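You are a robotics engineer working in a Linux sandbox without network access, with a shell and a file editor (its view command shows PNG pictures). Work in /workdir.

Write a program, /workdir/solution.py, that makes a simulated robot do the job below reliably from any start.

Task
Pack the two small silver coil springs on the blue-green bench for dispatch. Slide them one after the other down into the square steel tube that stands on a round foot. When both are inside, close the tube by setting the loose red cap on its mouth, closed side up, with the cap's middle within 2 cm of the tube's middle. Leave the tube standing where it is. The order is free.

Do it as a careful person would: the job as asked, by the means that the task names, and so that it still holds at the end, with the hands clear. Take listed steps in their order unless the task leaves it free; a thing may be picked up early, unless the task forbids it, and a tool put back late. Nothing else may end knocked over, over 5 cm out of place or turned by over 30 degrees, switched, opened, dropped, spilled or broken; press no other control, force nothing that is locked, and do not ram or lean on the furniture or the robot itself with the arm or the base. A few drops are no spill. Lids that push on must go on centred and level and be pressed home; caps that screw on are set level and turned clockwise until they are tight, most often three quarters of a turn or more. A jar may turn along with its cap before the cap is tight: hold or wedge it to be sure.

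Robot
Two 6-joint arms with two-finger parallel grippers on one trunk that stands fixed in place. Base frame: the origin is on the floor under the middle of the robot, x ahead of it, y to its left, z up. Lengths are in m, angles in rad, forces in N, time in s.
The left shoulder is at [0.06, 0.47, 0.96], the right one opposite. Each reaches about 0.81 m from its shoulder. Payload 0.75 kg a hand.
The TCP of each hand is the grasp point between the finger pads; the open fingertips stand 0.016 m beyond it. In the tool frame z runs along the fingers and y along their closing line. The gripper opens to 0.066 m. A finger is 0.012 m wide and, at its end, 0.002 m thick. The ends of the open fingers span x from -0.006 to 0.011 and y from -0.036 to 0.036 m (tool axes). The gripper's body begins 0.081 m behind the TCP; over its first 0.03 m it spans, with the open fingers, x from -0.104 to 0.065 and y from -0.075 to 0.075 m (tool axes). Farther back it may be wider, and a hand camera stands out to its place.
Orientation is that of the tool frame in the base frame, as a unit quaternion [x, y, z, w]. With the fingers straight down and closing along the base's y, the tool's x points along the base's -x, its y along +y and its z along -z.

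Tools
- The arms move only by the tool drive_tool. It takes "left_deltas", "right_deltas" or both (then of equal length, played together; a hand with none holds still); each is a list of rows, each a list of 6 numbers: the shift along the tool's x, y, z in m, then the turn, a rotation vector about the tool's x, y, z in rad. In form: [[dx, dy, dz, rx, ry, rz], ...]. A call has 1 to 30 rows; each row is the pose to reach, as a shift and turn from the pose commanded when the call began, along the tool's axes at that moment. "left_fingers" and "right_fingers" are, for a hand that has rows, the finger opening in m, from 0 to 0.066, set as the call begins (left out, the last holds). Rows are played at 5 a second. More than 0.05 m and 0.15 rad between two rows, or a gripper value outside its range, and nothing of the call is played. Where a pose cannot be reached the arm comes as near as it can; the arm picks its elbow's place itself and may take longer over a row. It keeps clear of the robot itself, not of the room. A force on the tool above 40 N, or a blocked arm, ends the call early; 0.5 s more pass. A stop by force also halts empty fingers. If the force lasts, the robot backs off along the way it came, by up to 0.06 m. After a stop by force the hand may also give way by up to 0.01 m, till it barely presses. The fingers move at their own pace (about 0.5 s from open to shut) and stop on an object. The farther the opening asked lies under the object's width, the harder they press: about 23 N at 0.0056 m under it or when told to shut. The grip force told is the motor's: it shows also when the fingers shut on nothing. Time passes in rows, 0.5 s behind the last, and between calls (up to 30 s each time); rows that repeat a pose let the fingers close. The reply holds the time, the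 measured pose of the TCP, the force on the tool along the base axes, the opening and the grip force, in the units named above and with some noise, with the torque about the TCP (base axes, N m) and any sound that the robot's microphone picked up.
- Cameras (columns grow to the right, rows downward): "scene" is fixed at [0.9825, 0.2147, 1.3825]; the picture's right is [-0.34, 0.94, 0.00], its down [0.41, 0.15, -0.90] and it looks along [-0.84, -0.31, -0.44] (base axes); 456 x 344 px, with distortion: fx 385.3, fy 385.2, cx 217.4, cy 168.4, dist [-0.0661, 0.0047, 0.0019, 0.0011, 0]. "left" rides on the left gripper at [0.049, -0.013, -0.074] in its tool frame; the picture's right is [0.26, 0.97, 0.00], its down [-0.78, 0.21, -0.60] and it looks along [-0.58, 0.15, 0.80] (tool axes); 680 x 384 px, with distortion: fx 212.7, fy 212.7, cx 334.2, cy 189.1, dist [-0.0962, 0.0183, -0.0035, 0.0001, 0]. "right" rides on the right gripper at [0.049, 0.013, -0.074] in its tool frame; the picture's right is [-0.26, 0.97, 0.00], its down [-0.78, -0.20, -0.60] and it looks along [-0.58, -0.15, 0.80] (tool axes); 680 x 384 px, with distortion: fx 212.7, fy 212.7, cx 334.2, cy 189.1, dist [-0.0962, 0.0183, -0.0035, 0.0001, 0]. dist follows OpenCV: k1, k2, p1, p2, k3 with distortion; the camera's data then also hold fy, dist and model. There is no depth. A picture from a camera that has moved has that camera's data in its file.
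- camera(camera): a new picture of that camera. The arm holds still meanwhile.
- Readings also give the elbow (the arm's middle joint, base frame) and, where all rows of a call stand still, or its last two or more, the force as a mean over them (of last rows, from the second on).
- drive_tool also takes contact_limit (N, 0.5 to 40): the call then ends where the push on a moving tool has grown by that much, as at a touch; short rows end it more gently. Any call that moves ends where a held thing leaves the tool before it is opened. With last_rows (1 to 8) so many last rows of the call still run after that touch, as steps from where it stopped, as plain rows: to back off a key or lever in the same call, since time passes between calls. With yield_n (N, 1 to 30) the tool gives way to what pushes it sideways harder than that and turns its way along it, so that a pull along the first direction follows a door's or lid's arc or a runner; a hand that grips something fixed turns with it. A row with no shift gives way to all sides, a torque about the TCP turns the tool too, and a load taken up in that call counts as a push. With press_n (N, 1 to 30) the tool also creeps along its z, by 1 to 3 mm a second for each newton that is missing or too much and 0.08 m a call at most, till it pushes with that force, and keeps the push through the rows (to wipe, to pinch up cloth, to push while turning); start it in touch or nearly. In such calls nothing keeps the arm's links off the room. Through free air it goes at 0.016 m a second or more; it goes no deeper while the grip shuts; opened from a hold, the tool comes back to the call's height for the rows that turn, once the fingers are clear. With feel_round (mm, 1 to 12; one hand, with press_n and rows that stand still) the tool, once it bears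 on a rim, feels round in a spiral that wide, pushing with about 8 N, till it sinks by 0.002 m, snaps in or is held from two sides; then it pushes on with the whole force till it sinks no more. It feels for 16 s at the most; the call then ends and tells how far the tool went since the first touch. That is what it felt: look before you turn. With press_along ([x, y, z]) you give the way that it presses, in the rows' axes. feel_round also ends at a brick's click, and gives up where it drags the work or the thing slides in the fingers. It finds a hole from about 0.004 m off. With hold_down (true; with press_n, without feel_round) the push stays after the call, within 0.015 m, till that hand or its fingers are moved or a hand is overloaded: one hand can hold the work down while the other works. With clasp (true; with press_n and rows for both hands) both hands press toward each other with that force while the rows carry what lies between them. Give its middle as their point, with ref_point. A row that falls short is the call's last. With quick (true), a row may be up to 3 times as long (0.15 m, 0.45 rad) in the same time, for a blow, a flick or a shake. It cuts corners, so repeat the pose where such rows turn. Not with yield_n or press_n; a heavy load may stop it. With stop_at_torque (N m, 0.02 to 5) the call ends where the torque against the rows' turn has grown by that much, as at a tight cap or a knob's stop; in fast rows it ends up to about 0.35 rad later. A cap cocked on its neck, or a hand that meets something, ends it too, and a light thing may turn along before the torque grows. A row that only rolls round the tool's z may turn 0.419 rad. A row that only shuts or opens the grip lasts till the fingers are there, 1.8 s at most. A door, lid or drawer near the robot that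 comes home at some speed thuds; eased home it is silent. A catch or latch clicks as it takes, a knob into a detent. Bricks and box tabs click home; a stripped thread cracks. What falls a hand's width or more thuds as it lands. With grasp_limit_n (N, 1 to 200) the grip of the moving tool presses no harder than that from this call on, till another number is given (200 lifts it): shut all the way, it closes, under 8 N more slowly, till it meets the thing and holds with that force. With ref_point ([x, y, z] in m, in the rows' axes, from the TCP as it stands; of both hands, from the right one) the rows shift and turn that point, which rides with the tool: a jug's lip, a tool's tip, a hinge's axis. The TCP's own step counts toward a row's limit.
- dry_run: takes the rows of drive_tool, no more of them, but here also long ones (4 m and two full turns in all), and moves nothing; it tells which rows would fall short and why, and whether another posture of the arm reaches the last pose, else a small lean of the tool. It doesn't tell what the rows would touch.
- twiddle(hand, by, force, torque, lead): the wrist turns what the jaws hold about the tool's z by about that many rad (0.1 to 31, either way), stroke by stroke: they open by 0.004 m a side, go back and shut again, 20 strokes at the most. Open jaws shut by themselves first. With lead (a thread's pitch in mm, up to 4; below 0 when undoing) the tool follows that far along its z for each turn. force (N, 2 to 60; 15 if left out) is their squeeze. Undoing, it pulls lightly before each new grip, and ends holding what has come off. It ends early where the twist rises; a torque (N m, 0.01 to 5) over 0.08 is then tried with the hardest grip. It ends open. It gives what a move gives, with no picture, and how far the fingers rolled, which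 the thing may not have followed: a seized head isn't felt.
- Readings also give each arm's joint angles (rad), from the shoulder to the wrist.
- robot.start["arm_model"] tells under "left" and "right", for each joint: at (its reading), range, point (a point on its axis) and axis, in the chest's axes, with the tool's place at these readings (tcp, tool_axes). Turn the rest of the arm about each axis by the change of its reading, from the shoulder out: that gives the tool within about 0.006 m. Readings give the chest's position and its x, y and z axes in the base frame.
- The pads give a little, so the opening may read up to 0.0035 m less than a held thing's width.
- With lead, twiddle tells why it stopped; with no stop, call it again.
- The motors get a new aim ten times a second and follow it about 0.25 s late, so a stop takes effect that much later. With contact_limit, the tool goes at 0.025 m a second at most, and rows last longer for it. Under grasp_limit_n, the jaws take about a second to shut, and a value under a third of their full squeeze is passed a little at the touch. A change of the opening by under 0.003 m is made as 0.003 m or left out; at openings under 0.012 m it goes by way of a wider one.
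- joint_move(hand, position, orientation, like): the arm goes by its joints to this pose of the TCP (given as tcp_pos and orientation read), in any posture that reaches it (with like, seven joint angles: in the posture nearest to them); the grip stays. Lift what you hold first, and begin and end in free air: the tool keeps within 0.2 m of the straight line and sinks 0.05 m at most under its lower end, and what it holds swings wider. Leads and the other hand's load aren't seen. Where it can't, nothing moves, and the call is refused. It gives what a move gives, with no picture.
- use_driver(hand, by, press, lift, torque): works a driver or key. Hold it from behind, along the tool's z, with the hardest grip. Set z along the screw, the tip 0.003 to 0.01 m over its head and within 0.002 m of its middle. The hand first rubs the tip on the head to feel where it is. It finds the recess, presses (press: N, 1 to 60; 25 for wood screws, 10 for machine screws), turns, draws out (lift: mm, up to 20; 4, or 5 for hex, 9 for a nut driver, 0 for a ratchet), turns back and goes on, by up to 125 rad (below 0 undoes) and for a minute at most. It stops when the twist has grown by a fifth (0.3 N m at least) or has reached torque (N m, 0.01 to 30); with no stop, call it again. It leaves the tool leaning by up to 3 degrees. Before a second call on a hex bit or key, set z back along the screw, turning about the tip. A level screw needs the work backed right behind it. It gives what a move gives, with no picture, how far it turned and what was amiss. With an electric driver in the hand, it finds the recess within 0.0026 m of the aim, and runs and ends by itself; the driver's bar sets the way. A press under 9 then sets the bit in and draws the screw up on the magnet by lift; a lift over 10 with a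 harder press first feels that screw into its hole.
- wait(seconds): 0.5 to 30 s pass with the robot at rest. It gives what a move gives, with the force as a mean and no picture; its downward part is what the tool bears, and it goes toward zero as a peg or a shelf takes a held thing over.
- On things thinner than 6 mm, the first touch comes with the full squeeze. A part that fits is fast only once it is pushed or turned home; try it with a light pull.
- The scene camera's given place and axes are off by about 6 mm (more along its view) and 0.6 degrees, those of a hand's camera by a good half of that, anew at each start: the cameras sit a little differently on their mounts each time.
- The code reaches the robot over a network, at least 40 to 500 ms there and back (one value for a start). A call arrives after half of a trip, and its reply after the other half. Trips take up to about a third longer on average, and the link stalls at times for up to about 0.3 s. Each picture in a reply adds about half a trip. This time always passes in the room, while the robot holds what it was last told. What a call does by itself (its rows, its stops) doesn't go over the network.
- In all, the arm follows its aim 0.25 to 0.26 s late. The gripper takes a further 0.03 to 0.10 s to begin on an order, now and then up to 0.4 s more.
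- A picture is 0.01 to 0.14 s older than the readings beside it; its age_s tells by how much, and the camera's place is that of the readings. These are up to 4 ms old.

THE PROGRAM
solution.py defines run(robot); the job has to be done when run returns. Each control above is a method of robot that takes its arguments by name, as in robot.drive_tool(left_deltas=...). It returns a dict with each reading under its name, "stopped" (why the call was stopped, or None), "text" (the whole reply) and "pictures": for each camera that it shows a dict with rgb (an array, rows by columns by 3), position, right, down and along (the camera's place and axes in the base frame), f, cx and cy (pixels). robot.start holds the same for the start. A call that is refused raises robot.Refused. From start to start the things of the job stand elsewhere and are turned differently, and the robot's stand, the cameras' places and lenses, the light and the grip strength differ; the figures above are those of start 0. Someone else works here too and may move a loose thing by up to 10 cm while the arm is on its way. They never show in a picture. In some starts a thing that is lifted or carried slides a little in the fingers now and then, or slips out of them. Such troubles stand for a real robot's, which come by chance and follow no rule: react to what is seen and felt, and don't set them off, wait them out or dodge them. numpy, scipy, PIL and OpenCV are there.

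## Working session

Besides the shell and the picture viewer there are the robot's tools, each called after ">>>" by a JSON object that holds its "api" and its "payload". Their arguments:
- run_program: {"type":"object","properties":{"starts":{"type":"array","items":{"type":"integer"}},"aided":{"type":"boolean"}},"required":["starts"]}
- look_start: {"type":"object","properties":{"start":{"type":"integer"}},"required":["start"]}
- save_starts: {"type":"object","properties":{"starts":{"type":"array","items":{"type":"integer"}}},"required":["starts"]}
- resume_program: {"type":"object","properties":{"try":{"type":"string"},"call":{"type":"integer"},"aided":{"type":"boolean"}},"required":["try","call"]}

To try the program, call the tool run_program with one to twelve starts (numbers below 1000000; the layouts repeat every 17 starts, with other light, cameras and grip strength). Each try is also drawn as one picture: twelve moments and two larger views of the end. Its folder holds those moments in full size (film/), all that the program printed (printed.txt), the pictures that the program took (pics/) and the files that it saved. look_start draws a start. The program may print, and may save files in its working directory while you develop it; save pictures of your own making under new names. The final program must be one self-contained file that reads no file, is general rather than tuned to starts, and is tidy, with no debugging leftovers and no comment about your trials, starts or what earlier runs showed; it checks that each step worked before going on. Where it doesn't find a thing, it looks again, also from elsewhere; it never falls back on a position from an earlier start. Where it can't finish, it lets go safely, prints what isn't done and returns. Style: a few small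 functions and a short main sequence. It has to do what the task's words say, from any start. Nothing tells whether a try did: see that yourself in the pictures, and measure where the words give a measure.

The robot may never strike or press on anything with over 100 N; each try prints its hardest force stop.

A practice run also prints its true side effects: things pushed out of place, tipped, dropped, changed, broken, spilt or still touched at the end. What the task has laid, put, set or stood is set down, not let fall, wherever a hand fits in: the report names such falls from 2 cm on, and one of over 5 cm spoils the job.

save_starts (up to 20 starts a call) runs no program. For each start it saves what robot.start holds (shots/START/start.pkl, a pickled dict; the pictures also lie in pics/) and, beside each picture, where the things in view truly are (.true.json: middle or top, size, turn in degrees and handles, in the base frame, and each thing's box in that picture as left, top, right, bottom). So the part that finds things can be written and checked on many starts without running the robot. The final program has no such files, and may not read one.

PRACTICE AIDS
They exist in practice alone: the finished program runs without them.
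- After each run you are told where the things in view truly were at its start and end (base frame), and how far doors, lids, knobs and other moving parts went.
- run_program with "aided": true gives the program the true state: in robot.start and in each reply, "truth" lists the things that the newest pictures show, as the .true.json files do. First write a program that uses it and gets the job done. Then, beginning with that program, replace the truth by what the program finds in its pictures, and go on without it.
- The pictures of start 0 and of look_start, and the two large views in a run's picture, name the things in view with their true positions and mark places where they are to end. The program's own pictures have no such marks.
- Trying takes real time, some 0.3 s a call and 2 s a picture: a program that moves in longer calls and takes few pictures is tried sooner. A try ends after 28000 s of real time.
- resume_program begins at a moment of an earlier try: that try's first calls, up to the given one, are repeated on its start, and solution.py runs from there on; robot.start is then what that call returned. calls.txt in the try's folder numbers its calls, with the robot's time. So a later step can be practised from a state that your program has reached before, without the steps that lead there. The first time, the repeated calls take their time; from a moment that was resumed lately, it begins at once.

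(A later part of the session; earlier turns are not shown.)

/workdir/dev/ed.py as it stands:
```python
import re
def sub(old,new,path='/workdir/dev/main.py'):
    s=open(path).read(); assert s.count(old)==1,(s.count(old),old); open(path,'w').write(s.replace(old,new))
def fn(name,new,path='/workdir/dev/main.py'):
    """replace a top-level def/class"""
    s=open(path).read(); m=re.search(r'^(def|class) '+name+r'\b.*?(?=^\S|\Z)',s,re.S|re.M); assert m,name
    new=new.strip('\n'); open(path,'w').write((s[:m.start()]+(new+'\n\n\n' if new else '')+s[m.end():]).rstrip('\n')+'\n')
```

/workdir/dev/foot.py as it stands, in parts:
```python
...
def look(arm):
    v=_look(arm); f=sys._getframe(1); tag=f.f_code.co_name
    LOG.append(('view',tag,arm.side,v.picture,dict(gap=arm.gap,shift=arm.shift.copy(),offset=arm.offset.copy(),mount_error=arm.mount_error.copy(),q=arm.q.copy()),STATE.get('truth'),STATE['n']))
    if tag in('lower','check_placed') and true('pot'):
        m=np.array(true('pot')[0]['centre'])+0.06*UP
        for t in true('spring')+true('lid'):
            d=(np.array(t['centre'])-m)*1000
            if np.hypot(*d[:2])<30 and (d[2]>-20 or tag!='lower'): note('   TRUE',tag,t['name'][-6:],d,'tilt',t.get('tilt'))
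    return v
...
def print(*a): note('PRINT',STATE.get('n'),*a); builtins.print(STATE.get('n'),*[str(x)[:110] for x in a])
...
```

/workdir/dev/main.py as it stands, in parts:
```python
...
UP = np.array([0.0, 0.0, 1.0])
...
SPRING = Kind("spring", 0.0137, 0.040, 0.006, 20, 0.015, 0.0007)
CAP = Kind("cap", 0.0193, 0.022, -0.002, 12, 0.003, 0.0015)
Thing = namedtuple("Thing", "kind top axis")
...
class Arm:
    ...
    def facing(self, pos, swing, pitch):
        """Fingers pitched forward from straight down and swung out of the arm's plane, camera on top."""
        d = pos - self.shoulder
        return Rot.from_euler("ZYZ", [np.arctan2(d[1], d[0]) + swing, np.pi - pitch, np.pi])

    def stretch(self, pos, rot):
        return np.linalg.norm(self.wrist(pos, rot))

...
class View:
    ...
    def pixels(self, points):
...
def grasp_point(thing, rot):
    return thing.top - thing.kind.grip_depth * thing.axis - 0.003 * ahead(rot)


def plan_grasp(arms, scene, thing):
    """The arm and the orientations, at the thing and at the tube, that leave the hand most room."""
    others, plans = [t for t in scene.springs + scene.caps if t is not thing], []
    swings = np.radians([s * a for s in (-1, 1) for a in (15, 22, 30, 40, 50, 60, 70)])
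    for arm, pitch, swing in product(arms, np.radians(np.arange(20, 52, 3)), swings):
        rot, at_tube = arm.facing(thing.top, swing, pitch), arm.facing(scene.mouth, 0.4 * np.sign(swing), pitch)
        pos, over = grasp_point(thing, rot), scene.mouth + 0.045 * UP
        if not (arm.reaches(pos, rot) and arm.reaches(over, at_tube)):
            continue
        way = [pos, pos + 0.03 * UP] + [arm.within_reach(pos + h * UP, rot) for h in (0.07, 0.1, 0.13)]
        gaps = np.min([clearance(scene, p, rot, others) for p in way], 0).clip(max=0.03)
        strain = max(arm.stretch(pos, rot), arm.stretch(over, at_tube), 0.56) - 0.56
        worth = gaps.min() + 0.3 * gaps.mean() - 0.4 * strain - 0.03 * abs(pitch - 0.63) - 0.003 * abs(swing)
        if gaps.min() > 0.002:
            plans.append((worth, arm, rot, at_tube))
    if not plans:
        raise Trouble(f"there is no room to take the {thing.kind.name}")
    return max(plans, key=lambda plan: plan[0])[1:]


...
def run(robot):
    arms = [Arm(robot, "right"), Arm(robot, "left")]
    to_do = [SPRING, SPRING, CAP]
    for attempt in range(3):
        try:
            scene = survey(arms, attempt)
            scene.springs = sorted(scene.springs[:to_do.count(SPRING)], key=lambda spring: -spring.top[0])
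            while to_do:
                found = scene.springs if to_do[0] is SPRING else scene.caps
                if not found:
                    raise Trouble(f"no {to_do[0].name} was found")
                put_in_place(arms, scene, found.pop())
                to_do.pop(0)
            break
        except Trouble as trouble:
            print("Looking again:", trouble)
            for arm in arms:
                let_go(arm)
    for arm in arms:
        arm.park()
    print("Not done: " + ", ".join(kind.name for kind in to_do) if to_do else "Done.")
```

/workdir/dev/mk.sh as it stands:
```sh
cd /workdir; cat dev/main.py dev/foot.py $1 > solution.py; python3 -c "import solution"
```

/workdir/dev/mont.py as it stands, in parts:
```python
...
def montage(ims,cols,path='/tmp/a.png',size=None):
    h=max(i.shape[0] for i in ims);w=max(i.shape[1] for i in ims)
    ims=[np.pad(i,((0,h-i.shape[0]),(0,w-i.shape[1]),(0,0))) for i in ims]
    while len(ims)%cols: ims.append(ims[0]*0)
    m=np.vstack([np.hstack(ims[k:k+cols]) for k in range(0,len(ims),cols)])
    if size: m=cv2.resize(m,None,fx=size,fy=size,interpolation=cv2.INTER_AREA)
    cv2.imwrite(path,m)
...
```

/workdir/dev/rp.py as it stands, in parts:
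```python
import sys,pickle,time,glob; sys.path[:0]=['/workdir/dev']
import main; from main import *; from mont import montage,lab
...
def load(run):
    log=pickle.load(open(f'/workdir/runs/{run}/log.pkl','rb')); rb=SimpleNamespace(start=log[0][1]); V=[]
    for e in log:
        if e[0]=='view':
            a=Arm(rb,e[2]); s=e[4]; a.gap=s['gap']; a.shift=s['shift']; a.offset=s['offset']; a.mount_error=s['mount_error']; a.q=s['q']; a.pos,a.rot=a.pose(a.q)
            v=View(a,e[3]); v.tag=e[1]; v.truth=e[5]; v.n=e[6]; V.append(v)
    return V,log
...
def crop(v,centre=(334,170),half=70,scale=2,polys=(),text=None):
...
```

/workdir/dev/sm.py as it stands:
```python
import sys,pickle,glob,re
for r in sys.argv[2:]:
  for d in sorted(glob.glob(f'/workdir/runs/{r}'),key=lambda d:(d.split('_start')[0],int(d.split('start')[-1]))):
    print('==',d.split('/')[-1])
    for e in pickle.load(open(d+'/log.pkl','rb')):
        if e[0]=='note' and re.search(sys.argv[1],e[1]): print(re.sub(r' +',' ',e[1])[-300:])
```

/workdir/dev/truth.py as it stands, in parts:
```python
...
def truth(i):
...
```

```bash
cd /workdir; sed -n 305,335p dev/main.py; python3 dev/sm.py 'TRUE|PRINT|plan' '009_*'
```

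```text
def thing_score(view, kind, top, axis, reach):
    if kind is CAP:
        return -contrast(view.red, silhouette(view, top, top - kind.height * axis, kind.radius), reach, scale=0.7)
    rings = (0.0025, kind.radius, 1.0), (0.0025, 0.0103, -0.4), (0.0375, kind.radius, 0.3), (0.0375, 0.0103, -0.7)
    return sum(weight * contrast(view.teal, view.pixels(ring(top - depth * axis, axis, radius)), reach, 1)
               for depth, radius, weight in rings)


def measure(view, thing, doubt, lean_doubt=0.03):
    """The thing as this view shows it, within about `doubt` of where it is expected."""
    start = np.r_[thing.top, thing.axis[:2] / thing.axis[2]]
    spread = np.array([doubt, doubt, min(doubt, 0.007), lean_doubt, lean_doubt])

    def score(x, reach):
        return (thing_score(view, thing.kind, x[:, :3], leaning(x[:, 3:]), reach)
                - 0.01 * np.square((x - start) / spread)[:, 2:].sum(1))
    x, fit = search(score, [start] * 4, spread)
    if fit < 0.55:
        raise Trouble(f"the {thing.kind.name} is not where it was expected")
    return Thing(thing.kind, x[:3], leaning(x[None, 3:])[0])


def measure_tube(view, mouth, doubt, lean_doubt, least=0.4):
    """The middle of the tube's mouth and the tube's axis."""
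    spread = np.array([doubt, doubt, min(doubt, 0.007), 0.3, lean_doubt, lean_doubt])

    def score(x, reach):
        axis = leaning(x[:, 4:])
        inner, outer = (view.pixels(ring(x[:, :3], axis, half * 2**0.5, 4, x[:, 3])) for half in (0.016, 0.020))
        foot = view.pixels(ring(x[:, :3] - 0.118 * axis, axis, 0.0445))
== 009_start0
plan spring left pitch 35 q5 1.55 stretch 0.497 gap 22
 TRUE lower spring [-1. 2. 26.] tilt 2
 TRUE lower spring [1. 1. 3.] tilt 2
 TRUE check_placed spring [ 0. -1. -86.] tilt 0
plan spring right pitch 35 q5 -2.58 stretch 0.507 gap 39
 TRUE lower spring [ 0. -1. 27.] tilt 2
 TRUE lower spring [ 1. -1. 2.] tilt 3
 TRUE check_placed spring [ 1. 1. -86.] tilt 0
 TRUE check_placed spring [ -1. 1. -46.] tilt 0
plan cap left pitch 35 q5 -2.55 stretch 0.496 gap 27
 TRUE lower lid [ 1. -1. 21.] tilt 4
 TRUE lower lid [ 1. -1. 11.] tilt 1
 TRUE check_placed spring [ 1. 1. -86.] tilt 0
 TRUE check_placed spring [ -1. 1. -46.] tilt 0
 TRUE check_placed lid [ 2. -1. 11.] tilt 0
PRINT 122 Done.
== 009_start1
plan spring left pitch 38 q5 2.53 stretch 0.467 gap 14
 TRUE lower spring [-1. 1. 22.] tilt 2
 TRUE lower spring [0. 1. 0.] tilt 4
 TRUE check_placed spring [ 1. -1. -86.] tilt 0
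plan spring right pitch 38 q5 2.21 stretch 0.552 gap 28
 TRUE lower spring [-1. 3. 23.] tilt 3
 TRUE lower spring [ 2. -2. 13.] tilt 33
PRINT 84 Trying again: the spring has met the rim
PRINT 88 Trying again: the spring is not where it was expected
PRINT 90 Trying again: the spring is not where it was expected
PRINT 92 Trying again: the spring is not where it was expected
PRINT 94 Trying again: the spring is not where it was expected
PRINT 96 Trying again: the spring is not where it was expected
PRINT 98 Looking again: the spring is not where it was expected
plan spring right pitch 44 q5 2.12 stretch 0.560 gap 13
 TRUE lower spring [-1. 3. 19.] tilt 3
 TRUE lower spring [-1. 2. -6.] tilt 4
 TRUE check_placed spring [ 0. 0. -86.] tilt 0
 TRUE check_placed spring [ 1. 0. -46.] tilt 0
plan cap left pitch 38 q5 -2.32 stretch 0.535 gap 19
 TRUE lower lid [ 0. -2. 20.] tilt 3
 TRUE lower lid [ 0. -4. 12.] tilt 3
 TRUE check_placed spring [ 0. 0. -86.] tilt 0
 TRUE check_placed spring [ 1. 0. -46.] tilt 0
 TRUE check_placed lid [ 0. -3. 11.] tilt 0
PRINT 192 Done.
== 009_start2
plan spring left pitch 35 q5 -2.09 stretch 0.311 gap 32
 TRUE lower spring [ 1. 1. 25.] tilt 2
 TRUE lower spring [ 2. 0. -1.] tilt 1
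 TRUE check_placed spring [ 1. -1. -86.] tilt 0
plan spring left pitch 47 q5 -2.57 stretch 0.586 gap 21
 TRUE lower spring [ 0. 1. 26.] tilt 3
 TRUE lower spring [ 0. -1. 0.] tilt 1
 TRUE check_placed spring [ 2. -2. -86.] tilt 0
 TRUE check_placed spring [ 0. -2. -46.] tilt 0
plan cap left pitch 35 q5 -2.37 stretch 0.435 gap 29
 TRUE lower lid [-3. -1. 18.] tilt 2
 TRUE lower lid [-2. -1. 11.] tilt 1
 TRUE check_placed spring [ 2. -1. -86.] tilt 0
 TRUE check_placed spring [ 0. -2. -46.] tilt 0
 TRUE check_placed lid [-2. 0. 11.] tilt 0
PRINT 118 Done.
== 009_start4
plan spring right pitch 38 q5 -2.66 stretch 0.565 gap 25
 TRUE lower spring [ 0. -1. 28.] tilt 1
 TRUE lower spring [ 1. -1. 2.] tilt 3
 TRUE check_placed spring [ 0. -2. -86.] tilt 0
PRINT 59 Looking again: there is no room to take the spring
PRINT 66 Looking again: the tube was not found
PRINT 93 Looking again: there is no room to take the spring
PRINT 93 Not done: spring, cap
== 009_start5
plan spring left pitch 41 q5 -2.23 stretch 0.445 gap 33
 TRUE lower spring [ 1. 0. 28.] tilt 3
 TRUE lower spring [ 3. -3. 19.] tilt 4
PRINT 55 Trying again: the spring has met the rim
 TRUE lower spring [ 1. 1. 29.] tilt 3
 TRUE lower spring [2. 0. 2.] tilt 2
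 TRUE check_placed spring [ 0. 0. -86.] tilt 0
plan spring right pitch 44 q5 -2.63 stretch 0.581 gap 29
 TRUE lower spring [ 0. 0. 27.] tilt 1
 TRUE lower spring [0. 1. 3.] tilt 2
 TRUE check_placed spring [ -1. 2. -86.] tilt 0
 TRUE check_placed spring [ -1. 2. -46.] tilt 0
plan cap left pitch 44 q5 -2.25 stretch 0.546 gap 16
 TRUE lower lid [ 1. 1. 22.] tilt 3
 TRUE lower lid [ 1. 1. 12.] tilt 2
 TRUE check_placed spring [ -1. 2. -86.] tilt 0
 TRUE check_placed spring [ -1. 2. -46.] tilt 0
 TRUE check_placed lid [ 0. 1. 11.] tilt 0
PRINT 137 Done.
== 009_start7
plan spring left pitch 35 q5 2.45 stretch 0.442 gap 12
 TRUE lower spring [ 1. 2. 26.] tilt 1
 TRUE lower spring [2. 1. 3.] tilt 1
 TRUE check_placed spring [ 0. -1. -86.] tilt 0
plan spring left pitch 44 q5 2.42 stretch 0.587 gap 26
PRINT 69 Trying again: the left arm stopped in row 3 (left hand): the force on the tool passed its limit at 40 N (the readings are from after the stop); the commanded pose is now the measured one
 TRUE lower spring [ 1. 1. 29.] tilt 1
 TRUE lower spring [ 3. -1. 19.] tilt 6
PRINT 82 Trying again: the spring has met the rim
 TRUE lower spring [ 2. 0. 25.] tilt 2
 TRUE lower spring [ 1. -3. 15.] tilt 19
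PRINT 94 Trying again: the spring has met the rim
 TRUE lower spring [ 1. 2. 27.] tilt 2
 TRUE lower spring [2. 0. 2.] tilt 1
 TRUE check_placed spring [ 1. -1. -86.] tilt 0
 TRUE check_placed spring [ -1. -1. -46.] tilt 0
plan cap left pitch 35 q5 2.54 stretch 0.492 gap 29
 TRUE lower lid [-2. 2. 24.] tilt 3
 TRUE lower lid [-1. 1. 12.] tilt 2
 TRUE check_placed spring [ 1. -1. -86.] tilt 0
 TRUE check_placed spring [ -1. -1. -46.] tilt 0
 TRUE check_placed lid [-2. 1. 11.] tilt 0
PRINT 147 Done.
```

```bash
cd /workdir; cat dev/truth.py | head -60; cat dev/mont.py; ls runs/009_start4; ls shots | head -50 | tr '\n' ' '
```

```text
import json,numpy as np
def truth(i):
    seen={}
    for c in ['scene','left','right']:
        for t in json.load(open(f'/workdir/shots/{i%17}/pics/000_{c}.true.json'))['things']:
            if 'size' in t: seen[(t['name'],tuple(t['centre']))]=t
    g=lambda n:[np.array(k[1]) for k in sorted(seen) if k[0]==n]
    cap=g('lid')[0]
    return dict(cap=cap,springs=g('medium coil spring'),tube=g('rod pot')[0],yaw=[np.radians(t['yaw']) for k,t in seen.items() if k[0]=='rod pot'][0],spools=[cap+[0.025,0.19,0],cap+[0.14,0.19,0]])
import sys,pickle,cv2,numpy as np
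def montage(ims,cols,path='/tmp/a.png',size=None):
    h=max(i.shape[0] for i in ims);w=max(i.shape[1] for i in ims)
    ims=[np.pad(i,((0,h-i.shape[0]),(0,w-i.shape[1]),(0,0))) for i in ims]
    while len(ims)%cols: ims.append(ims[0]*0)
    m=np.vstack([np.hstack(ims[k:k+cols]) for k in range(0,len(ims),cols)])
    if size: m=cv2.resize(m,None,fx=size,fy=size,interpolation=cv2.INTER_AREA)
    cv2.imwrite(path,m)
def lab(im,t):
    im=np.ascontiguousarray(im); cv2.putText(im,str(t),(4,14),0,0.5,(0,255,255),1); return im
if __name__=='__main__':
    log=pickle.load(open(sys.argv[1]+'/log.pkl','rb'))
    sel=eval(sys.argv[2]) if len(sys.argv)>2 else range(len(log))
    montage([lab(log[i][2]['pictures'][log[i][1]]['rgb'][:,:,::-1],f'{i} {log[i][0]}') for i in sel],int(sys.argv[3]) if len(sys.argv)>3 else 2)
calls.txt
film
film.png
log.pkl
pics
printed.txt
solution.py
0 1 10 11 12 13 14 15 16 2 3 4 5 6 7 8 9 
```

```bash
cd /workdir; cat > dev/h1.py <<'E'
from rp import *
ims=[]
for r in ['009_start1','009_start5','009_start7','009_start0']:
    V,log=load(r)
    for i,v in enumerate(V):
        if v.tag=='lower' and v.arm.gap<0.032 and V[i-1].tag!='lower':
            c=v.pixels(v.arm.pos[None])[0]
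            ims.append(crop(v,c,60,2,text=f'{r[-1]} {v.n} hover')); ims.append(crop(V[i+1],c,60,2,text='after'))
montage(ims,6)
E
cd dev; python3 h1.py
```

```text
(no output)
```

View /tmp/a.png

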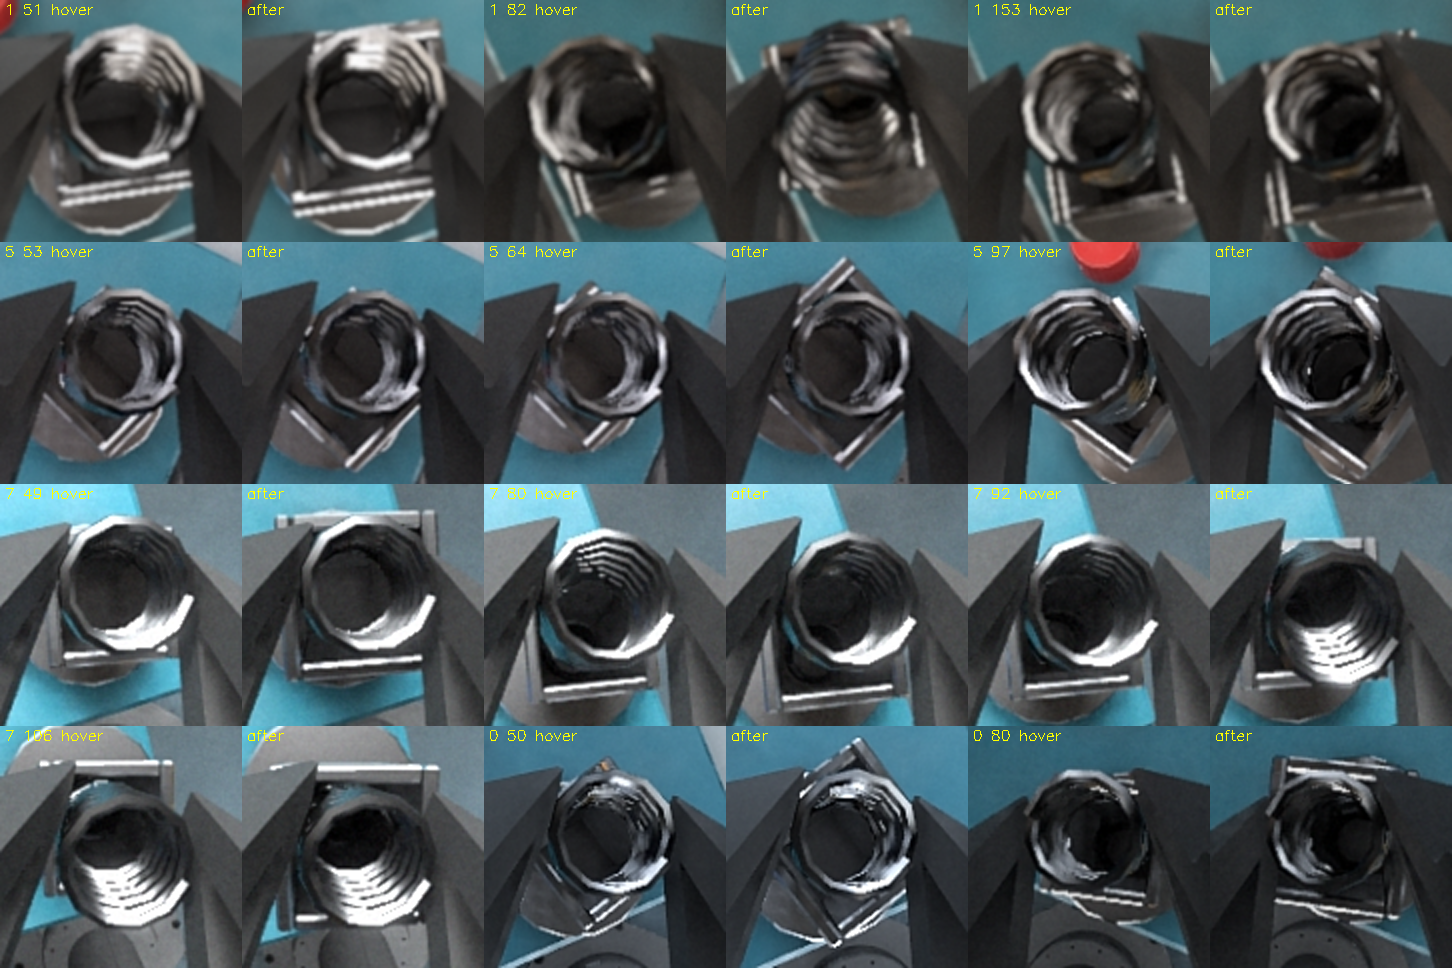

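```bash
cd /workdir/dev; cat > /tmp/e.py <<'E'
import sys; sys.path.insert(0,'/workdir/dev')
from ed import *
sub("""        rot, at_tube = arm.facing(thing.top, swing, pitch), arm.facing(scene.mouth, 0.4 * np.sign(swing), pitch)
        pos, over = grasp_point(thing, rot), scene.mouth + 0.045 * UP
""","""        rot, over = arm.facing(thing.top, swing, pitch), scene.mouth + 0.045 * UP
        pos = grasp_point(thing, rot)
        at_tube = min((arm.facing(scene.mouth, s * np.sign(swing), pitch) for s in (0.4, 0.3, 0.22)),
                      key=lambda r: max(arm.stretch(over, r), 0.56))
""")
sub("np.arange(20, 52, 3)","np.arange(20, 58, 3)")
sub("for attempt in range(3):\n        try:\n            scene","for attempt in range(4):\n        try:\n            scene")
sub("STATE.get('truth'),STATE['n']))\n","STATE.get('truth'),STATE['n'],{k:(tuple(x) if isinstance(x,Thing) else x) and ((x.kind.name,x.top,x.axis) if isinstance(x,Thing) else x) if not isinstance(x,np.ndarray) else x.copy() for k,x in f.f_locals.items() if k in('held','mouth','thing','hover')}))\n",'/workdir/dev/foot.py')
sub("v.n=e[6];","v.n=e[6]; v.loc={k:(Thing(SPRING if x[0]=='spring' else CAP,x[1],x[2]) if isinstance(x,tuple) else x) for k,x in e[7].items()} if len(e)>7 else {};",'/workdir/dev/rp.py')
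E
python3 /tmp/e.py; sh mk.sh; python3 - <<'E'
import sys; sys.path.insert(0,'/workdir/dev')
from truth import *
np.set_printoptions(precision=3,suppress=True)
for i in range(17):
    t=truth(i); print(i,'tube',t['tube'][:2],'cap',t['cap'][:2],'spr',[s[:2] for s in t['springs']])
E
```

```text
0 tube [ 0.365 -0.013] cap [0.48 0.04] spr [array([0.465, 0.117]), array([ 0.545, -0.079])]
1 tube [0.429 0.   ] cap [0.53 0.04] spr [array([0.502, 0.092]), array([ 0.543, -0.038])]
2 tube [ 0.393 -0.02 ] cap [0.43 0.09] spr [array([0.33 , 0.166]), array([0.607, 0.014])]
3 tube [ 0.364 -0.104] cap [ 0.43 -0.01] spr [array([0.332, 0.101]), array([ 0.587, -0.037])]
4 tube [ 0.47  -0.104] cap [ 0.48 -0.01] spr [array([0.469, 0.071]), array([ 0.563, -0.051])]
5 tube [ 0.438 -0.057] cap [ 0.53 -0.01] spr [array([0.435, 0.048]), array([ 0.665, -0.108])]
6 tube [ 0.42  -0.063] cap [0.48 0.04] spr [array([0.376, 0.202]), array([0.55 , 0.019])]
7 tube [ 0.436 -0.024] cap [0.53 0.09] spr [array([0.504, 0.144]), array([0.609, 0.012])]
8 tube [ 0.374 -0.02 ] cap [0.48 0.04] spr [array([0.477, 0.121]), array([ 0.637, -0.042])]
9 tube [ 0.37  -0.063] cap [0.48 0.04] spr [array([0.399, 0.039]), array([ 0.598, -0.069])]
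10 tube [ 0.355 -0.076] cap [0.43 0.04] spr [array([0.293, 0.02 ]), array([ 0.465, -0.042])]
11 tube [0.313 0.003] cap [0.43 0.04] spr [array([0.347, 0.176]), array([ 0.499, -0.006])]
12 tube [ 0.42  -0.062] cap [0.48 0.04] spr [array([0.375, 0.128]), array([ 0.576, -0.063])]
13 tube [ 0.358 -0.119] cap [ 0.43 -0.01] spr [array([0.294, 0.061]), array([ 0.504, -0.006])]
14 tube [ 0.314 -0.009] cap [0.43 0.04] spr [array([0.345, 0.164]), array([ 0.592, -0.06 ])]
15 tube [ 0.371 -0.066] cap [0.48 0.04] spr [array([0.435, 0.126]), array([ 0.572, -0.072])]
16 tube [ 0.344 -0.117] cap [ 0.43 -0.01] spr [array([0.34 , 0.136]), array([ 0.557, -0.102])]
```

>>> {"api": "run_program", "payload": {"starts": [3,4,6,8,111,112,113,114,115,116,117,118], "aided": true}}

```text
start 3: the program ran to its end; ended at 170 s after 122 calls; force stops 0; side effects: none; picture: runs/010_start3/film.png
truly, at the start (base frame, m): medium coil spring middle [0.332, 0.101, 0.87], turned 29.0 degrees; rod pot middle [0.364, -0.104, 0.91], turned 158.0 degrees; medium coil spring middle [0.587, -0.037, 0.87], turned 121.0 degrees; lid middle [0.43, -0.01, 0.861], turned 0.0 degrees; empty small spool middle [0.455, 0.18, 0.9], turned -134.0 degrees; empty small spool middle [0.57, 0.18, 0.9], turned -167.0 degrees; small wire spool middle [0.42, 0.455, 1.027], turned 102.0 degrees; hand winder supply pin middle [0.42, 0.455, 0.963], turned to 0.0 degrees (shut 0.0, open 360.0); hand winder reset button middle [0.55, 0.355, 0.91], slid to -0.0 (shut 0.0, open 0.004)
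truly, at the end (base frame, m): rod pot middle [0.369, -0.095, 0.91], turned 163.0 degrees; lid middle [0.37, -0.095, 0.981], turned -10.0 degrees; small wire spool middle [0.42, 0.455, 1.027], turned 102.0 degrees; hand winder supply pin middle [0.42, 0.455, 0.963], turned to 0.0 degrees (shut 0.0, open 360.0); empty small spool middle [0.455, 0.18, 0.9], turned -134.0 degrees; hand winder reset button middle [0.55, 0.355, 0.91], slid to -0.0 (shut 0.0, open 0.004); hand winder take-up pin middle [0.62, 0.455, 0.964], turned to 0.0 degrees (shut 0.0, open 360.0); empty small spool middle [0.57, 0.18, 0.9], turned -167.0 degrees
truly, parts that move: hand winder supply pin turns from 0 (shut) to 360 (open) degrees: 0 at the start, 0 to 0 on the way, 0 at the end; hand winder reset button slides from 0 (shut) to 4 (open) mm: -0 at the start, -0 to -0 on the way, -0 at the end; hand winder take-up pin turns from 0 (shut) to 360 (open) degrees: 0 at the start, 0 to 0 on the way, 0 at the end; hand winder crank handle turns from 0 (shut) to 360 (open) degrees: 0 at the start, 0 to 0 on the way, 0 at the end
122 Done.

start 4: the program ran to its end; ended at 219 s after 135 calls; force stops 1, the hardest at 40 N; side effects: none; picture: runs/010_start4/film.png
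truly, at the start (base frame, m): medium coil spring middle [0.469, 0.071, 0.87], turned -156.0 degrees; rod pot middle [0.47, -0.104, 0.91], turned -114.0 degrees; medium coil spring middle [0.563, -0.051, 0.87], turned 101.0 degrees; lid middle [0.48, -0.01, 0.861], turned 0.0 degrees; empty small spool middle [0.505, 0.18, 0.9], turned -134.0 degrees; small wire spool middle [0.47, 0.455, 1.027], turned 102.0 degrees; empty small spool middle [0.62, 0.18, 0.9], turned -167.0 degrees
truly, at the end (base frame, m): rod pot middle [0.47, -0.104, 0.91], turned -114.0 degrees; medium coil spring middle [0.469, -0.103, 0.924], turned 99.0 degrees; lid middle [0.48, -0.01, 0.861], turned 0.0 degrees; small wire spool middle [0.47, 0.455, 1.027], turned 102.0 degrees; hand winder supply pin middle [0.47, 0.455, 0.963], turned to 0.0 degrees (shut 0.0, open 360.0); empty small spool middle [0.505, 0.18, 0.9], turned -134.0 degrees; hand winder reset button middle [0.6, 0.355, 0.91], slid to -0.0 (shut 0.0, open 0.004)
truly, parts that move: hand winder supply pin turns from 0 (shut) to 360 (open) degrees: 0 at the start, 0 to 0 on the way, 0 at the end; hand winder reset button slides from 0 (shut) to 4 (open) mm: -0 at the start, -0 to -0 on the way, -0 at the end; hand winder crank handle turns from 0 (shut) to 360 (open) degrees: 0 at the start, 0 to 0 on the way, 0 at the end; hand winder take-up pin turns from 0 (shut) to 360 (open) degrees: 0 at the start, 0 to 0 on the way, 0 at the end; setter bench shims drawer slides from 0 (shut) to 392 (open) mm: 0 at the start, 0 to 0 on the way, 0 at the end
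87 Looking again: the left arm stopped in row 3 (left hand): the force on the tool passed its limit at 40 N (the readings are fr
95 Looking again: the tube was not found
125 Looking again: the spring is not where it was expected
134 Looking again: the tube was not found
135 Not done: spring, cap

start 6: the program ran to its end; ended at 221 s after 154 calls; force stops 0; side effects: none; picture: runs/010_start6/film.png
truly, at the start (base frame, m): medium coil spring middle [0.376, 0.202, 0.87], turned -175.0 degrees; rod pot middle [0.42, -0.063, 0.91], turned 37.0 degrees; medium coil spring middle [0.55, 0.019, 0.87], turned 77.0 degrees; lid middle [0.48, 0.04, 0.861], turned 0.0 degrees; empty small spool middle [0.505, 0.23, 0.9], turned -134.0 degrees; small wire spool middle [0.47, 0.505, 1.027], turned 102.0 degrees
truly, at the end (base frame, m): rod pot middle [0.415, -0.073, 0.91], turned 31.0 degrees; lid middle [0.416, -0.074, 0.981], turned -13.0 degrees; small wire spool middle [0.47, 0.505, 1.027], turned 102.0 degrees; empty small spool middle [0.505, 0.23, 0.9], turned -134.0 degrees
truly, parts that move: hand winder supply pin turns from 0 (shut) to 360 (open) degrees: 0 at the start, 0 to 0 on the way, 0 at the end; hand winder reset button slides from 0 (shut) to 4 (open) mm: -0 at the start, -0 to -0 on the way, -0 at the end; hand winder crank handle turns from 0 (shut) to 360 (open) degrees: 0 at the start, 0 to 0 on the way, 0 at the end; setter bench shims drawer slides from 0 (shut) to 392 (open) mm: 0 at the start, 0 to 0 on the way, 0 at the end
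83 Trying again: the spring has met the rim
94 Trying again: the spring has met the rim
106 Trying again: the spring has met the rim
154 Done.

start 8: the program ran to its end; ended at 234 s after 183 calls; force stops 2, the hardest at 40 N; side effects: none; picture: runs/010_start8/film.png
truly, at the start (base frame, m): medium coil spring middle [0.477, 0.121, 0.87], turned -140.0 degrees; rod pot middle [0.374, -0.02, 0.91], turned -13.0 degrees; medium coil spring middle [0.637, -0.042, 0.87], turned 12.0 degrees; lid middle [0.48, 0.04, 0.861], turned 0.0 degrees; empty small spool middle [0.505, 0.23, 0.9], turned -134.0 degrees; small wire spool middle [0.47, 0.505, 1.027], turned 102.0 degrees; empty small spool middle [0.62, 0.23, 0.9], turned -167.0 degrees; hand winder supply pin middle [0.47, 0.505, 0.963], turned to 0.0 degrees (shut 0.0, open 360.0); hand winder reset button middle [0.6, 0.405, 0.91], slid to -0.0 (shut 0.0, open 0.004)
truly, at the end (base frame, m): medium coil spring middle [0.376, -0.017, 0.884], turned -174.0 degrees; rod pot middle [0.375, -0.019, 0.91], turned -14.0 degrees; medium coil spring middle [0.647, -0.018, 0.87], turned 21.0 degrees; lid middle [0.48, 0.04, 0.861], turned 0.0 degrees; small wire spool middle [0.47, 0.505, 1.027], turned 102.0 degrees; hand winder supply pin middle [0.47, 0.505, 0.963], turned to 0.0 degrees (shut 0.0, open 360.0); empty small spool middle [0.505, 0.23, 0.9], turned -134.0 degrees; hand winder reset button middle [0.6, 0.405, 0.91], slid to -0.0 (shut 0.0, open 0.004)
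truly, parts that move: hand winder supply pin turns from 0 (shut) to 360 (open) degrees: 0 at the start, 0 to 0 on the way, 0 at the end; hand winder reset button slides from 0 (shut) to 4 (open) mm: -0 at the start, -0 to -0 on the way, -0 at the end; hand winder crank handle turns from 0 (shut) to 360 (open) degrees: 0 at the start, 0 to 0 on the way, 0 at the end; hand winder take-up pin turns from 0 (shut) to 360 (open) degrees: 0 at the start, 0 to 0 on the way, 0 at the end; setter bench shims drawer slides from 0 (shut) to 392 (open) mm: 0 at the start, 0 to 0 on the way, 0 at the end
73 Trying again: the right arm stopped in row 3 (right hand): the force on the tool passed its limit at 40 N (the readings are 
75 Trying again: the right arm stopped in row 3 (right hand): the force on the tool passed its limit at 40 N (the readings are 
88 Trying again: the spring has met the rim
92 Trying again: the spring is not where it was expected
94 Trying again: the spring is not where it was expected
96 Trying again: the spring is not where it was expected
98 Looking again: the spring is not where it was expected
131 Looking again: there is no room to take the spring
157 Looking again: there is no room to take the spring
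183 Looking again: there is no room to take the spring
183 Not done: spring, cap

start 111: the program ran to its end; ended at 157 s after 117 calls; force stops 0; side effects: none; picture: runs/010_start111/film.png
truly, at the start (base frame, m): medium coil spring middle [0.399, 0.039, 0.87], turned 151.0 degrees; rod pot middle [0.37, -0.063, 0.91], turned -179.0 degrees; medium coil spring middle [0.598, -0.069, 0.87], turned 99.0 degrees; lid middle [0.48, 0.04, 0.861], turned 0.0 degrees; empty small spool middle [0.505, 0.23, 0.9], turned -134.0 degrees
truly, at the end (base frame, m): rod pot middle [0.37, -0.063, 0.91], turned -179.0 degrees; lid middle [0.37, -0.063, 0.981], turned -7.0 degrees; small wire spool middle [0.47, 0.505, 1.027], turned 102.0 degrees; hand winder supply pin middle [0.47, 0.505, 0.963], turned to 0.0 degrees (shut 0.0, open 360.0); empty small spool middle [0.505, 0.23, 0.9], turned -134.0 degrees; hand winder reset button middle [0.6, 0.405, 0.91], slid to -0.0 (shut 0.0, open 0.004)
truly, parts that move: hand winder supply pin turns from 0 (shut) to 360 (open) degrees: 0 at the start, 0 to 0 on the way, 0 at the end; hand winder reset button slides from 0 (shut) to 4 (open) mm: -0 at the start, -0 to -0 on the way, -0 at the end; hand winder crank handle turns from 0 (shut) to 360 (open) degrees: 0 at the start, 0 to 0 on the way, 0 at the end; setter bench shims drawer slides from 0 (shut) to 392 (open) mm: 0 at the start, 0 to 0 on the way, 0 at the end
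117 Done.

start 112: the program ran to its end; ended at 173 s after 119 calls; force stops 0; side effects: none; picture: runs/010_start112/film.png
truly, at the start (base frame, m): medium coil spring middle [0.293, 0.02, 0.87], turned 176.0 degrees; rod pot middle [0.355, -0.076, 0.91], turned -60.0 degrees; medium coil spring middle [0.465, -0.042, 0.87], turned -73.0 degrees; lid middle [0.43, 0.04, 0.861], turned 0.0 degrees; small wire spool middle [0.42, 0.505, 1.027], turned 102.0 degrees; hand winder supply pin middle [0.42, 0.505, 0.963], turned to 0.0 degrees (shut 0.0, open 360.0); hand winder reset button middle [0.55, 0.405, 0.91], slid to -0.0 (shut 0.0, open 0.004); hand winder take-up pin middle [0.62, 0.505, 0.964], turned to 0.0 degrees (shut 0.0, open 360.0); empty small spool middle [0.455, 0.23, 0.9], turned -134.0 degrees; hand winder crank handle middle [0.64, 0.375, 0.891], turned to 0.0 degrees (shut 0.0, open 360.0); empty small spool middle [0.57, 0.23, 0.9], turned -167.0 degrees
truly, at the end (base frame, m): rod pot middle [0.349, -0.078, 0.91], turned -58.0 degrees; lid middle [0.349, -0.08, 0.981], turned -6.0 degrees; small wire spool middle [0.42, 0.505, 1.027], turned 102.0 degrees; hand winder supply pin middle [0.42, 0.505, 0.963], turned to 0.0 degrees (shut 0.0, open 360.0); empty small spool middle [0.455, 0.23, 0.9], turned -134.0 degrees; empty small spool middle [0.57, 0.23, 0.9], turned -167.0 degrees; hand winder take-up pin middle [0.62, 0.505, 0.964], turned to 0.0 degrees (shut 0.0, open 360.0)
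truly, parts that move: hand winder supply pin turns from 0 (shut) to 360 (open) degrees: 0 at the start, 0 to 0 on the way, 0 at the end; hand winder reset button slides from 0 (shut) to 4 (open) mm: -0 at the start, -0 to -0 on the way, -0 at the end; hand winder take-up pin turns from 0 (shut) to 360 (open) degrees: 0 at the start, 0 to 0 on the way, 0 at the end; hand winder crank handle turns from 0 (shut) to 360 (open) degrees: 0 at the start, 0 to 0 on the way, 0 at the end; setter bench shims drawer slides from 0 (shut) to 392 (open) mm: 0 at the start, 0 to 0 on the way, 0 at the end
119 Done.

start 113: the program ran to its end; ended at 295 s after 197 calls; force stops 0; side effects: none; picture: runs/010_start113/film.png
truly, at the start (base frame, m): medium coil spring middle [0.347, 0.176, 0.87], turned -92.0 degrees; rod pot middle [0.313, 0.003, 0.91], turned -80.0 degrees; medium coil spring middle [0.499, -0.006, 0.87], turned -35.0 degrees; lid middle [0.43, 0.04, 0.861], turned 0.0 degrees; empty small spool middle [0.455, 0.23, 0.9], turned -134.0 degrees; small wire spool middle [0.42, 0.505, 1.027], turned 102.0 degrees; hand winder supply pin middle [0.42, 0.505, 0.963], turned to 0.0 degrees (shut 0.0, open 360.0); empty small spool middle [0.57, 0.23, 0.9], turned -167.0 degrees; hand winder reset button middle [0.55, 0.405, 0.91], slid to -0.0 (shut 0.0, open 0.004)
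truly, at the end (base frame, m): rod pot middle [0.316, -0.011, 0.91], turned -82.0 degrees; medium coil spring middle [0.485, 0.005, 0.864], turned 34.0 degrees; lid middle [0.43, 0.04, 0.861], turned 0.0 degrees; small wire spool middle [0.42, 0.505, 1.027], turned 102.0 degrees; hand winder supply pin middle [0.42, 0.505, 0.963], turned to 0.0 degrees (shut 0.0, open 360.0); empty small spool middle [0.455, 0.23, 0.9], turned -134.0 degrees; hand winder reset button middle [0.55, 0.405, 0.91], slid to -0.0 (shut 0.0, open 0.004); empty small spool middle [0.57, 0.23, 0.9], turned -167.0 degrees; hand winder take-up pin middle [0.62, 0.505, 0.964], turned to 0.0 degrees (shut 0.0, open 360.0)
truly, parts that move: hand winder supply pin turns from 0 (shut) to 360 (open) degrees: 0 at the start, 0 to 0 on the way, 0 at the end; hand winder reset button slides from 0 (shut) to 4 (open) mm: -0 at the start, -0 to -0 on the way, -0 at the end; hand winder take-up pin turns from 0 (shut) to 360 (open) degrees: 0 at the start, 0 to 0 on the way, 0 at the end; hand winder crank handle turns from 0 (shut) to 360 (open) degrees: 0 at the start, 0 to 0 on the way, 0 at the end
80 Trying again: the spring has met the rim
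84 Trying again: the spring is not where it was expected
86 Trying again: the spring is not where it was expected
88 Trying again: the spring is not where it was expected
90 Trying again: the spring is not where it was expected
92 Trying again: the spring is not where it was expected
94 Looking again: the spring is not where it was expected
130 Looking again: the spring is not where it was expected
162 Looking again: the spring is not where it was expected
194 Looking again: the spring is not where it was expected
197 Not done: spring, cap

start 114: the program ran to its end; ended at 154 s after 83 calls; force stops 0; side effects: rod pot tipped; rawspring on the floor; rod pot was pushed out of place; rod pot was dropped, not set down; picture: runs/010_start114/film.png
truly, at the start (base frame, m): medium coil spring middle [0.375, 0.128, 0.87], turned -129.0 degrees; rod pot middle [0.42, -0.062, 0.91], turned 35.0 degrees; medium coil spring middle [0.576, -0.063, 0.87], turned -89.0 degrees; lid middle [0.48, 0.04, 0.861], turned 0.0 degrees; empty small spool middle [0.505, 0.23, 0.9], turned -134.0 degrees
truly, at the end (base frame, m): medium coil spring middle [0.177, -0.849, 0.014], turned -108.0 degrees; rod pot middle [0.388, -0.584, 0.033], turned 97.0 degrees; medium coil spring middle [0.576, -0.063, 0.87], turned -89.0 degrees; lid middle [0.48, 0.04, 0.861], turned 0.0 degrees; small wire spool middle [0.47, 0.505, 1.027], turned 102.0 degrees; empty small spool middle [0.505, 0.23, 0.9], turned -134.0 degrees
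truly, parts that move: hand winder supply pin turns from 0 (shut) to 360 (open) degrees: 0 at the start, 0 to 0 on the way, 0 at the end; hand winder reset button slides from 0 (shut) to 4 (open) mm: -0 at the start, -0 to -0 on the way, -0 at the end; hand winder crank handle turns from 0 (shut) to 360 (open) degrees: 0 at the start, 0 to 0 on the way, 0 at the end
58 Looking again: the tube's open mouth is not where it was expected
68 Looking again: the tube was not found
75 Looking again: the tube was not found
82 Looking again: the tube was not found
83 Not done: spring, spring, cap

start 115: the program ran to its end; ended at 171 s after 125 calls; force stops 0; side effects: none; picture: runs/010_start115/film.png
truly, at the start (base frame, m): medium coil spring middle [0.294, 0.061, 0.87], turned 131.0 degrees; rod pot middle [0.358, -0.119, 0.91], turned -104.0 degrees; medium coil spring middle [0.504, -0.006, 0.87], turned 114.0 degrees; lid middle [0.43, -0.01, 0.861], turned 0.0 degrees; empty small spool middle [0.455, 0.18, 0.9], turned -134.0 degrees; empty small spool middle [0.57, 0.18, 0.9], turned -167.0 degrees; small wire spool middle [0.42, 0.455, 1.027], turned 102.0 degrees; hand winder supply pin middle [0.42, 0.455, 0.963], turned to 0.0 degrees (shut 0.0, open 360.0)
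truly, at the end (base frame, m): rod pot middle [0.357, -0.113, 0.91], turned -106.0 degrees; lid middle [0.355, -0.114, 0.981], turned -12.0 degrees; small wire spool middle [0.42, 0.455, 1.027], turned 102.0 degrees; hand winder supply pin middle [0.42, 0.455, 0.963], turned to 0.0 degrees (shut 0.0, open 360.0); empty small spool middle [0.455, 0.18, 0.9], turned -134.0 degrees; hand winder reset button middle [0.55, 0.355, 0.91], slid to -0.0 (shut 0.0, open 0.004); hand winder take-up pin middle [0.62, 0.455, 0.964], turned to 0.0 degrees (shut 0.0, open 360.0); empty small spool middle [0.57, 0.18, 0.9], turned -167.0 degrees
truly, parts that move: hand winder supply pin turns from 0 (shut) to 360 (open) degrees: 0 at the start, 0 to 0 on the way, 0 at the end; hand winder take-up pin turns from 0 (shut) to 360 (open) degrees: 0 at the start, 0 to 0 on the way, 0 at the end; hand winder reset button slides from 0 (shut) to 4 (open) mm: -0 at the start, -0 to -0 on the way, -0 at the end; hand winder crank handle turns from 0 (shut) to 360 (open) degrees: 0 at the start, 0 to 0 on the way, 0 at the end; setter bench shims drawer slides from 0 (shut) to 392 (open) mm: 0 at the start, 0 to 0 on the way, 0 at the end
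125 Done.

start 116: the program ran to its end; ended at 170 s after 117 calls; force stops 0; side effects: none; picture: runs/010_start116/film.png
truly, at the start (base frame, m): medium coil spring middle [0.345, 0.164, 0.87], turned 79.0 degrees; rod pot middle [0.314, -0.009, 0.91], turned 27.0 degrees; medium coil spring middle [0.592, -0.06, 0.87], turned 178.0 degrees; lid middle [0.43, 0.04, 0.861], turned 0.0 degrees; empty small spool middle [0.455, 0.23, 0.9], turned -134.0 degrees; empty small spool middle [0.57, 0.23, 0.9], turned -167.0 degrees; small wire spool middle [0.42, 0.505, 1.027], turned 102.0 degrees
truly, at the end (base frame, m): rod pot middle [0.311, -0.008, 0.91], turned 26.0 degrees; lid middle [0.311, -0.007, 0.981], turned -21.0 degrees; small wire spool middle [0.42, 0.505, 1.027], turned 102.0 degrees; hand winder supply pin middle [0.42, 0.505, 0.963], turned to 0.0 degrees (shut 0.0, open 360.0); empty small spool middle [0.455, 0.23, 0.9], turned -134.0 degrees; hand winder reset button middle [0.55, 0.405, 0.91], slid to -0.0 (shut 0.0, open 0.004); empty small spool middle [0.57, 0.23, 0.9], turned -167.0 degrees; hand winder take-up pin middle [0.62, 0.505, 0.964], turned to 0.0 degrees (shut 0.0, open 360.0)
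truly, parts that move: hand winder supply pin turns from 0 (shut) to 360 (open) degrees: 0 at the start, 0 to 0 on the way, 0 at the end; hand winder reset button slides from 0 (shut) to 4 (open) mm: -0 at the start, -0 to -0 on the way, -0 at the end; hand winder take-up pin turns from 0 (shut) to 360 (open) degrees: 0 at the start, 0 to 0 on the way, 0 at the end; hand winder crank handle turns from 0 (shut) to 360 (open) degrees: 0 at the start, 0 to 0 on the way, 0 at the end; setter bench shims drawer slides from 0 (shut) to 392 (open) mm: 0 at the start, 0 to 0 on the way, 0 at the end
117 Done.

start 117: the program ran to its end; ended at 162 s after 122 calls; force stops 0; side effects: none; picture: runs/010_start117/film.png
truly, at the start (base frame, m): medium coil spring middle [0.435, 0.126, 0.87], turned 54.0 degrees; rod pot middle [0.371, -0.066, 0.91], turned -122.0 degrees; medium coil spring middle [0.572, -0.072, 0.87], turned -28.0 degrees; lid middle [0.48, 0.04, 0.861], turned 0.0 degrees; empty small spool middle [0.505, 0.23, 0.9], turned -134.0 degrees
truly, at the end (base frame, m): rod pot middle [0.371, -0.066, 0.91], turned -122.0 degrees; lid middle [0.372, -0.067, 0.981], turned -22.0 degrees; small wire spool middle [0.47, 0.505, 1.027], turned 102.0 degrees; hand winder supply pin middle [0.47, 0.505, 0.963], turned to 0.0 degrees (shut 0.0, open 360.0); empty small spool middle [0.505, 0.23, 0.9], turned -134.0 degrees; hand winder reset button middle [0.6, 0.405, 0.91], slid to -0.0 (shut 0.0, open 0.004)
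truly, parts that move: hand winder supply pin turns from 0 (shut) to 360 (open) degrees: 0 at the start, 0 to 0 on the way, 0 at the end; hand winder reset button slides from 0 (shut) to 4 (open) mm: -0 at the start, -0 to -0 on the way, -0 at the end; hand winder crank handle turns from 0 (shut) to 360 (open) degrees: 0 at the start, 0 to 0 on the way, 0 at the end; hand winder take-up pin turns from 0 (shut) to 360 (open) degrees: 0 at the start, 0 to 0 on the way, 0 at the end; setter bench shims drawer slides from 0 (shut) to 392 (open) mm: 0 at the start, 0 to 0 on the way, 0 at the end
122 Done.

start 118: the program ran to its end; ended at 193 s after 121 calls; force stops 0; side effects: none; picture: runs/010_start118/film.png
truly, at the start (base frame, m): medium coil spring middle [0.34, 0.136, 0.87], turned 79.0 degrees; rod pot middle [0.344, -0.117, 0.91], turned -112.0 degrees; medium coil spring middle [0.557, -0.102, 0.87], turned -159.0 degrees; lid middle [0.43, -0.01, 0.861], turned 0.0 degrees; small wire spool middle [0.42, 0.455, 1.027], turned 102.0 degrees; hand winder supply pin middle [0.42, 0.455, 0.963], turned to 0.0 degrees (shut 0.0, open 360.0); hand winder reset button middle [0.55, 0.355, 0.91], slid to -0.0 (shut 0.0, open 0.004); hand winder take-up pin middle [0.62, 0.455, 0.964], turned to 0.0 degrees (shut 0.0, open 360.0); empty small spool middle [0.455, 0.18, 0.9], turned -134.0 degrees
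truly, at the end (base frame, m): rod pot middle [0.345, -0.112, 0.91], turned -111.0 degrees; lid middle [0.344, -0.111, 0.981], turned -13.0 degrees; small wire spool middle [0.42, 0.455, 1.027], turned 102.0 degrees; hand winder supply pin middle [0.42, 0.455, 0.963], turned to 0.0 degrees (shut 0.0, open 360.0); empty small spool middle [0.455, 0.18, 0.9], turned -134.0 degrees; hand winder reset button middle [0.55, 0.355, 0.91], slid to -0.0 (shut 0.0, open 0.004); hand winder take-up pin middle [0.62, 0.455, 0.964], turned to 0.0 degrees (shut 0.0, open 360.0); empty small spool middle [0.57, 0.18, 0.9], turned -167.0 degrees
truly, parts that move: hand winder supply pin turns from 0 (shut) to 360 (open) degrees: 0 at the start, 0 to 0 on the way, 0 at the end; hand winder reset button slides from 0 (shut) to 4 (open) mm: -0 at the start, -0 to -0 on the way, -0 at the end; hand winder take-up pin turns from 0 (shut) to 360 (open) degrees: 0 at the start, 0 to 0 on the way, 0 at the end; hand winder crank handle turns from 0 (shut) to 360 (open) degrees: 0 at the start, 0 to 0 on the way, 0 at the end; setter bench shims drawer slides from 0 (shut) to 392 (open) mm: 0 at the start, 0 to 0 on the way, 0 at the end
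121 Done.
```

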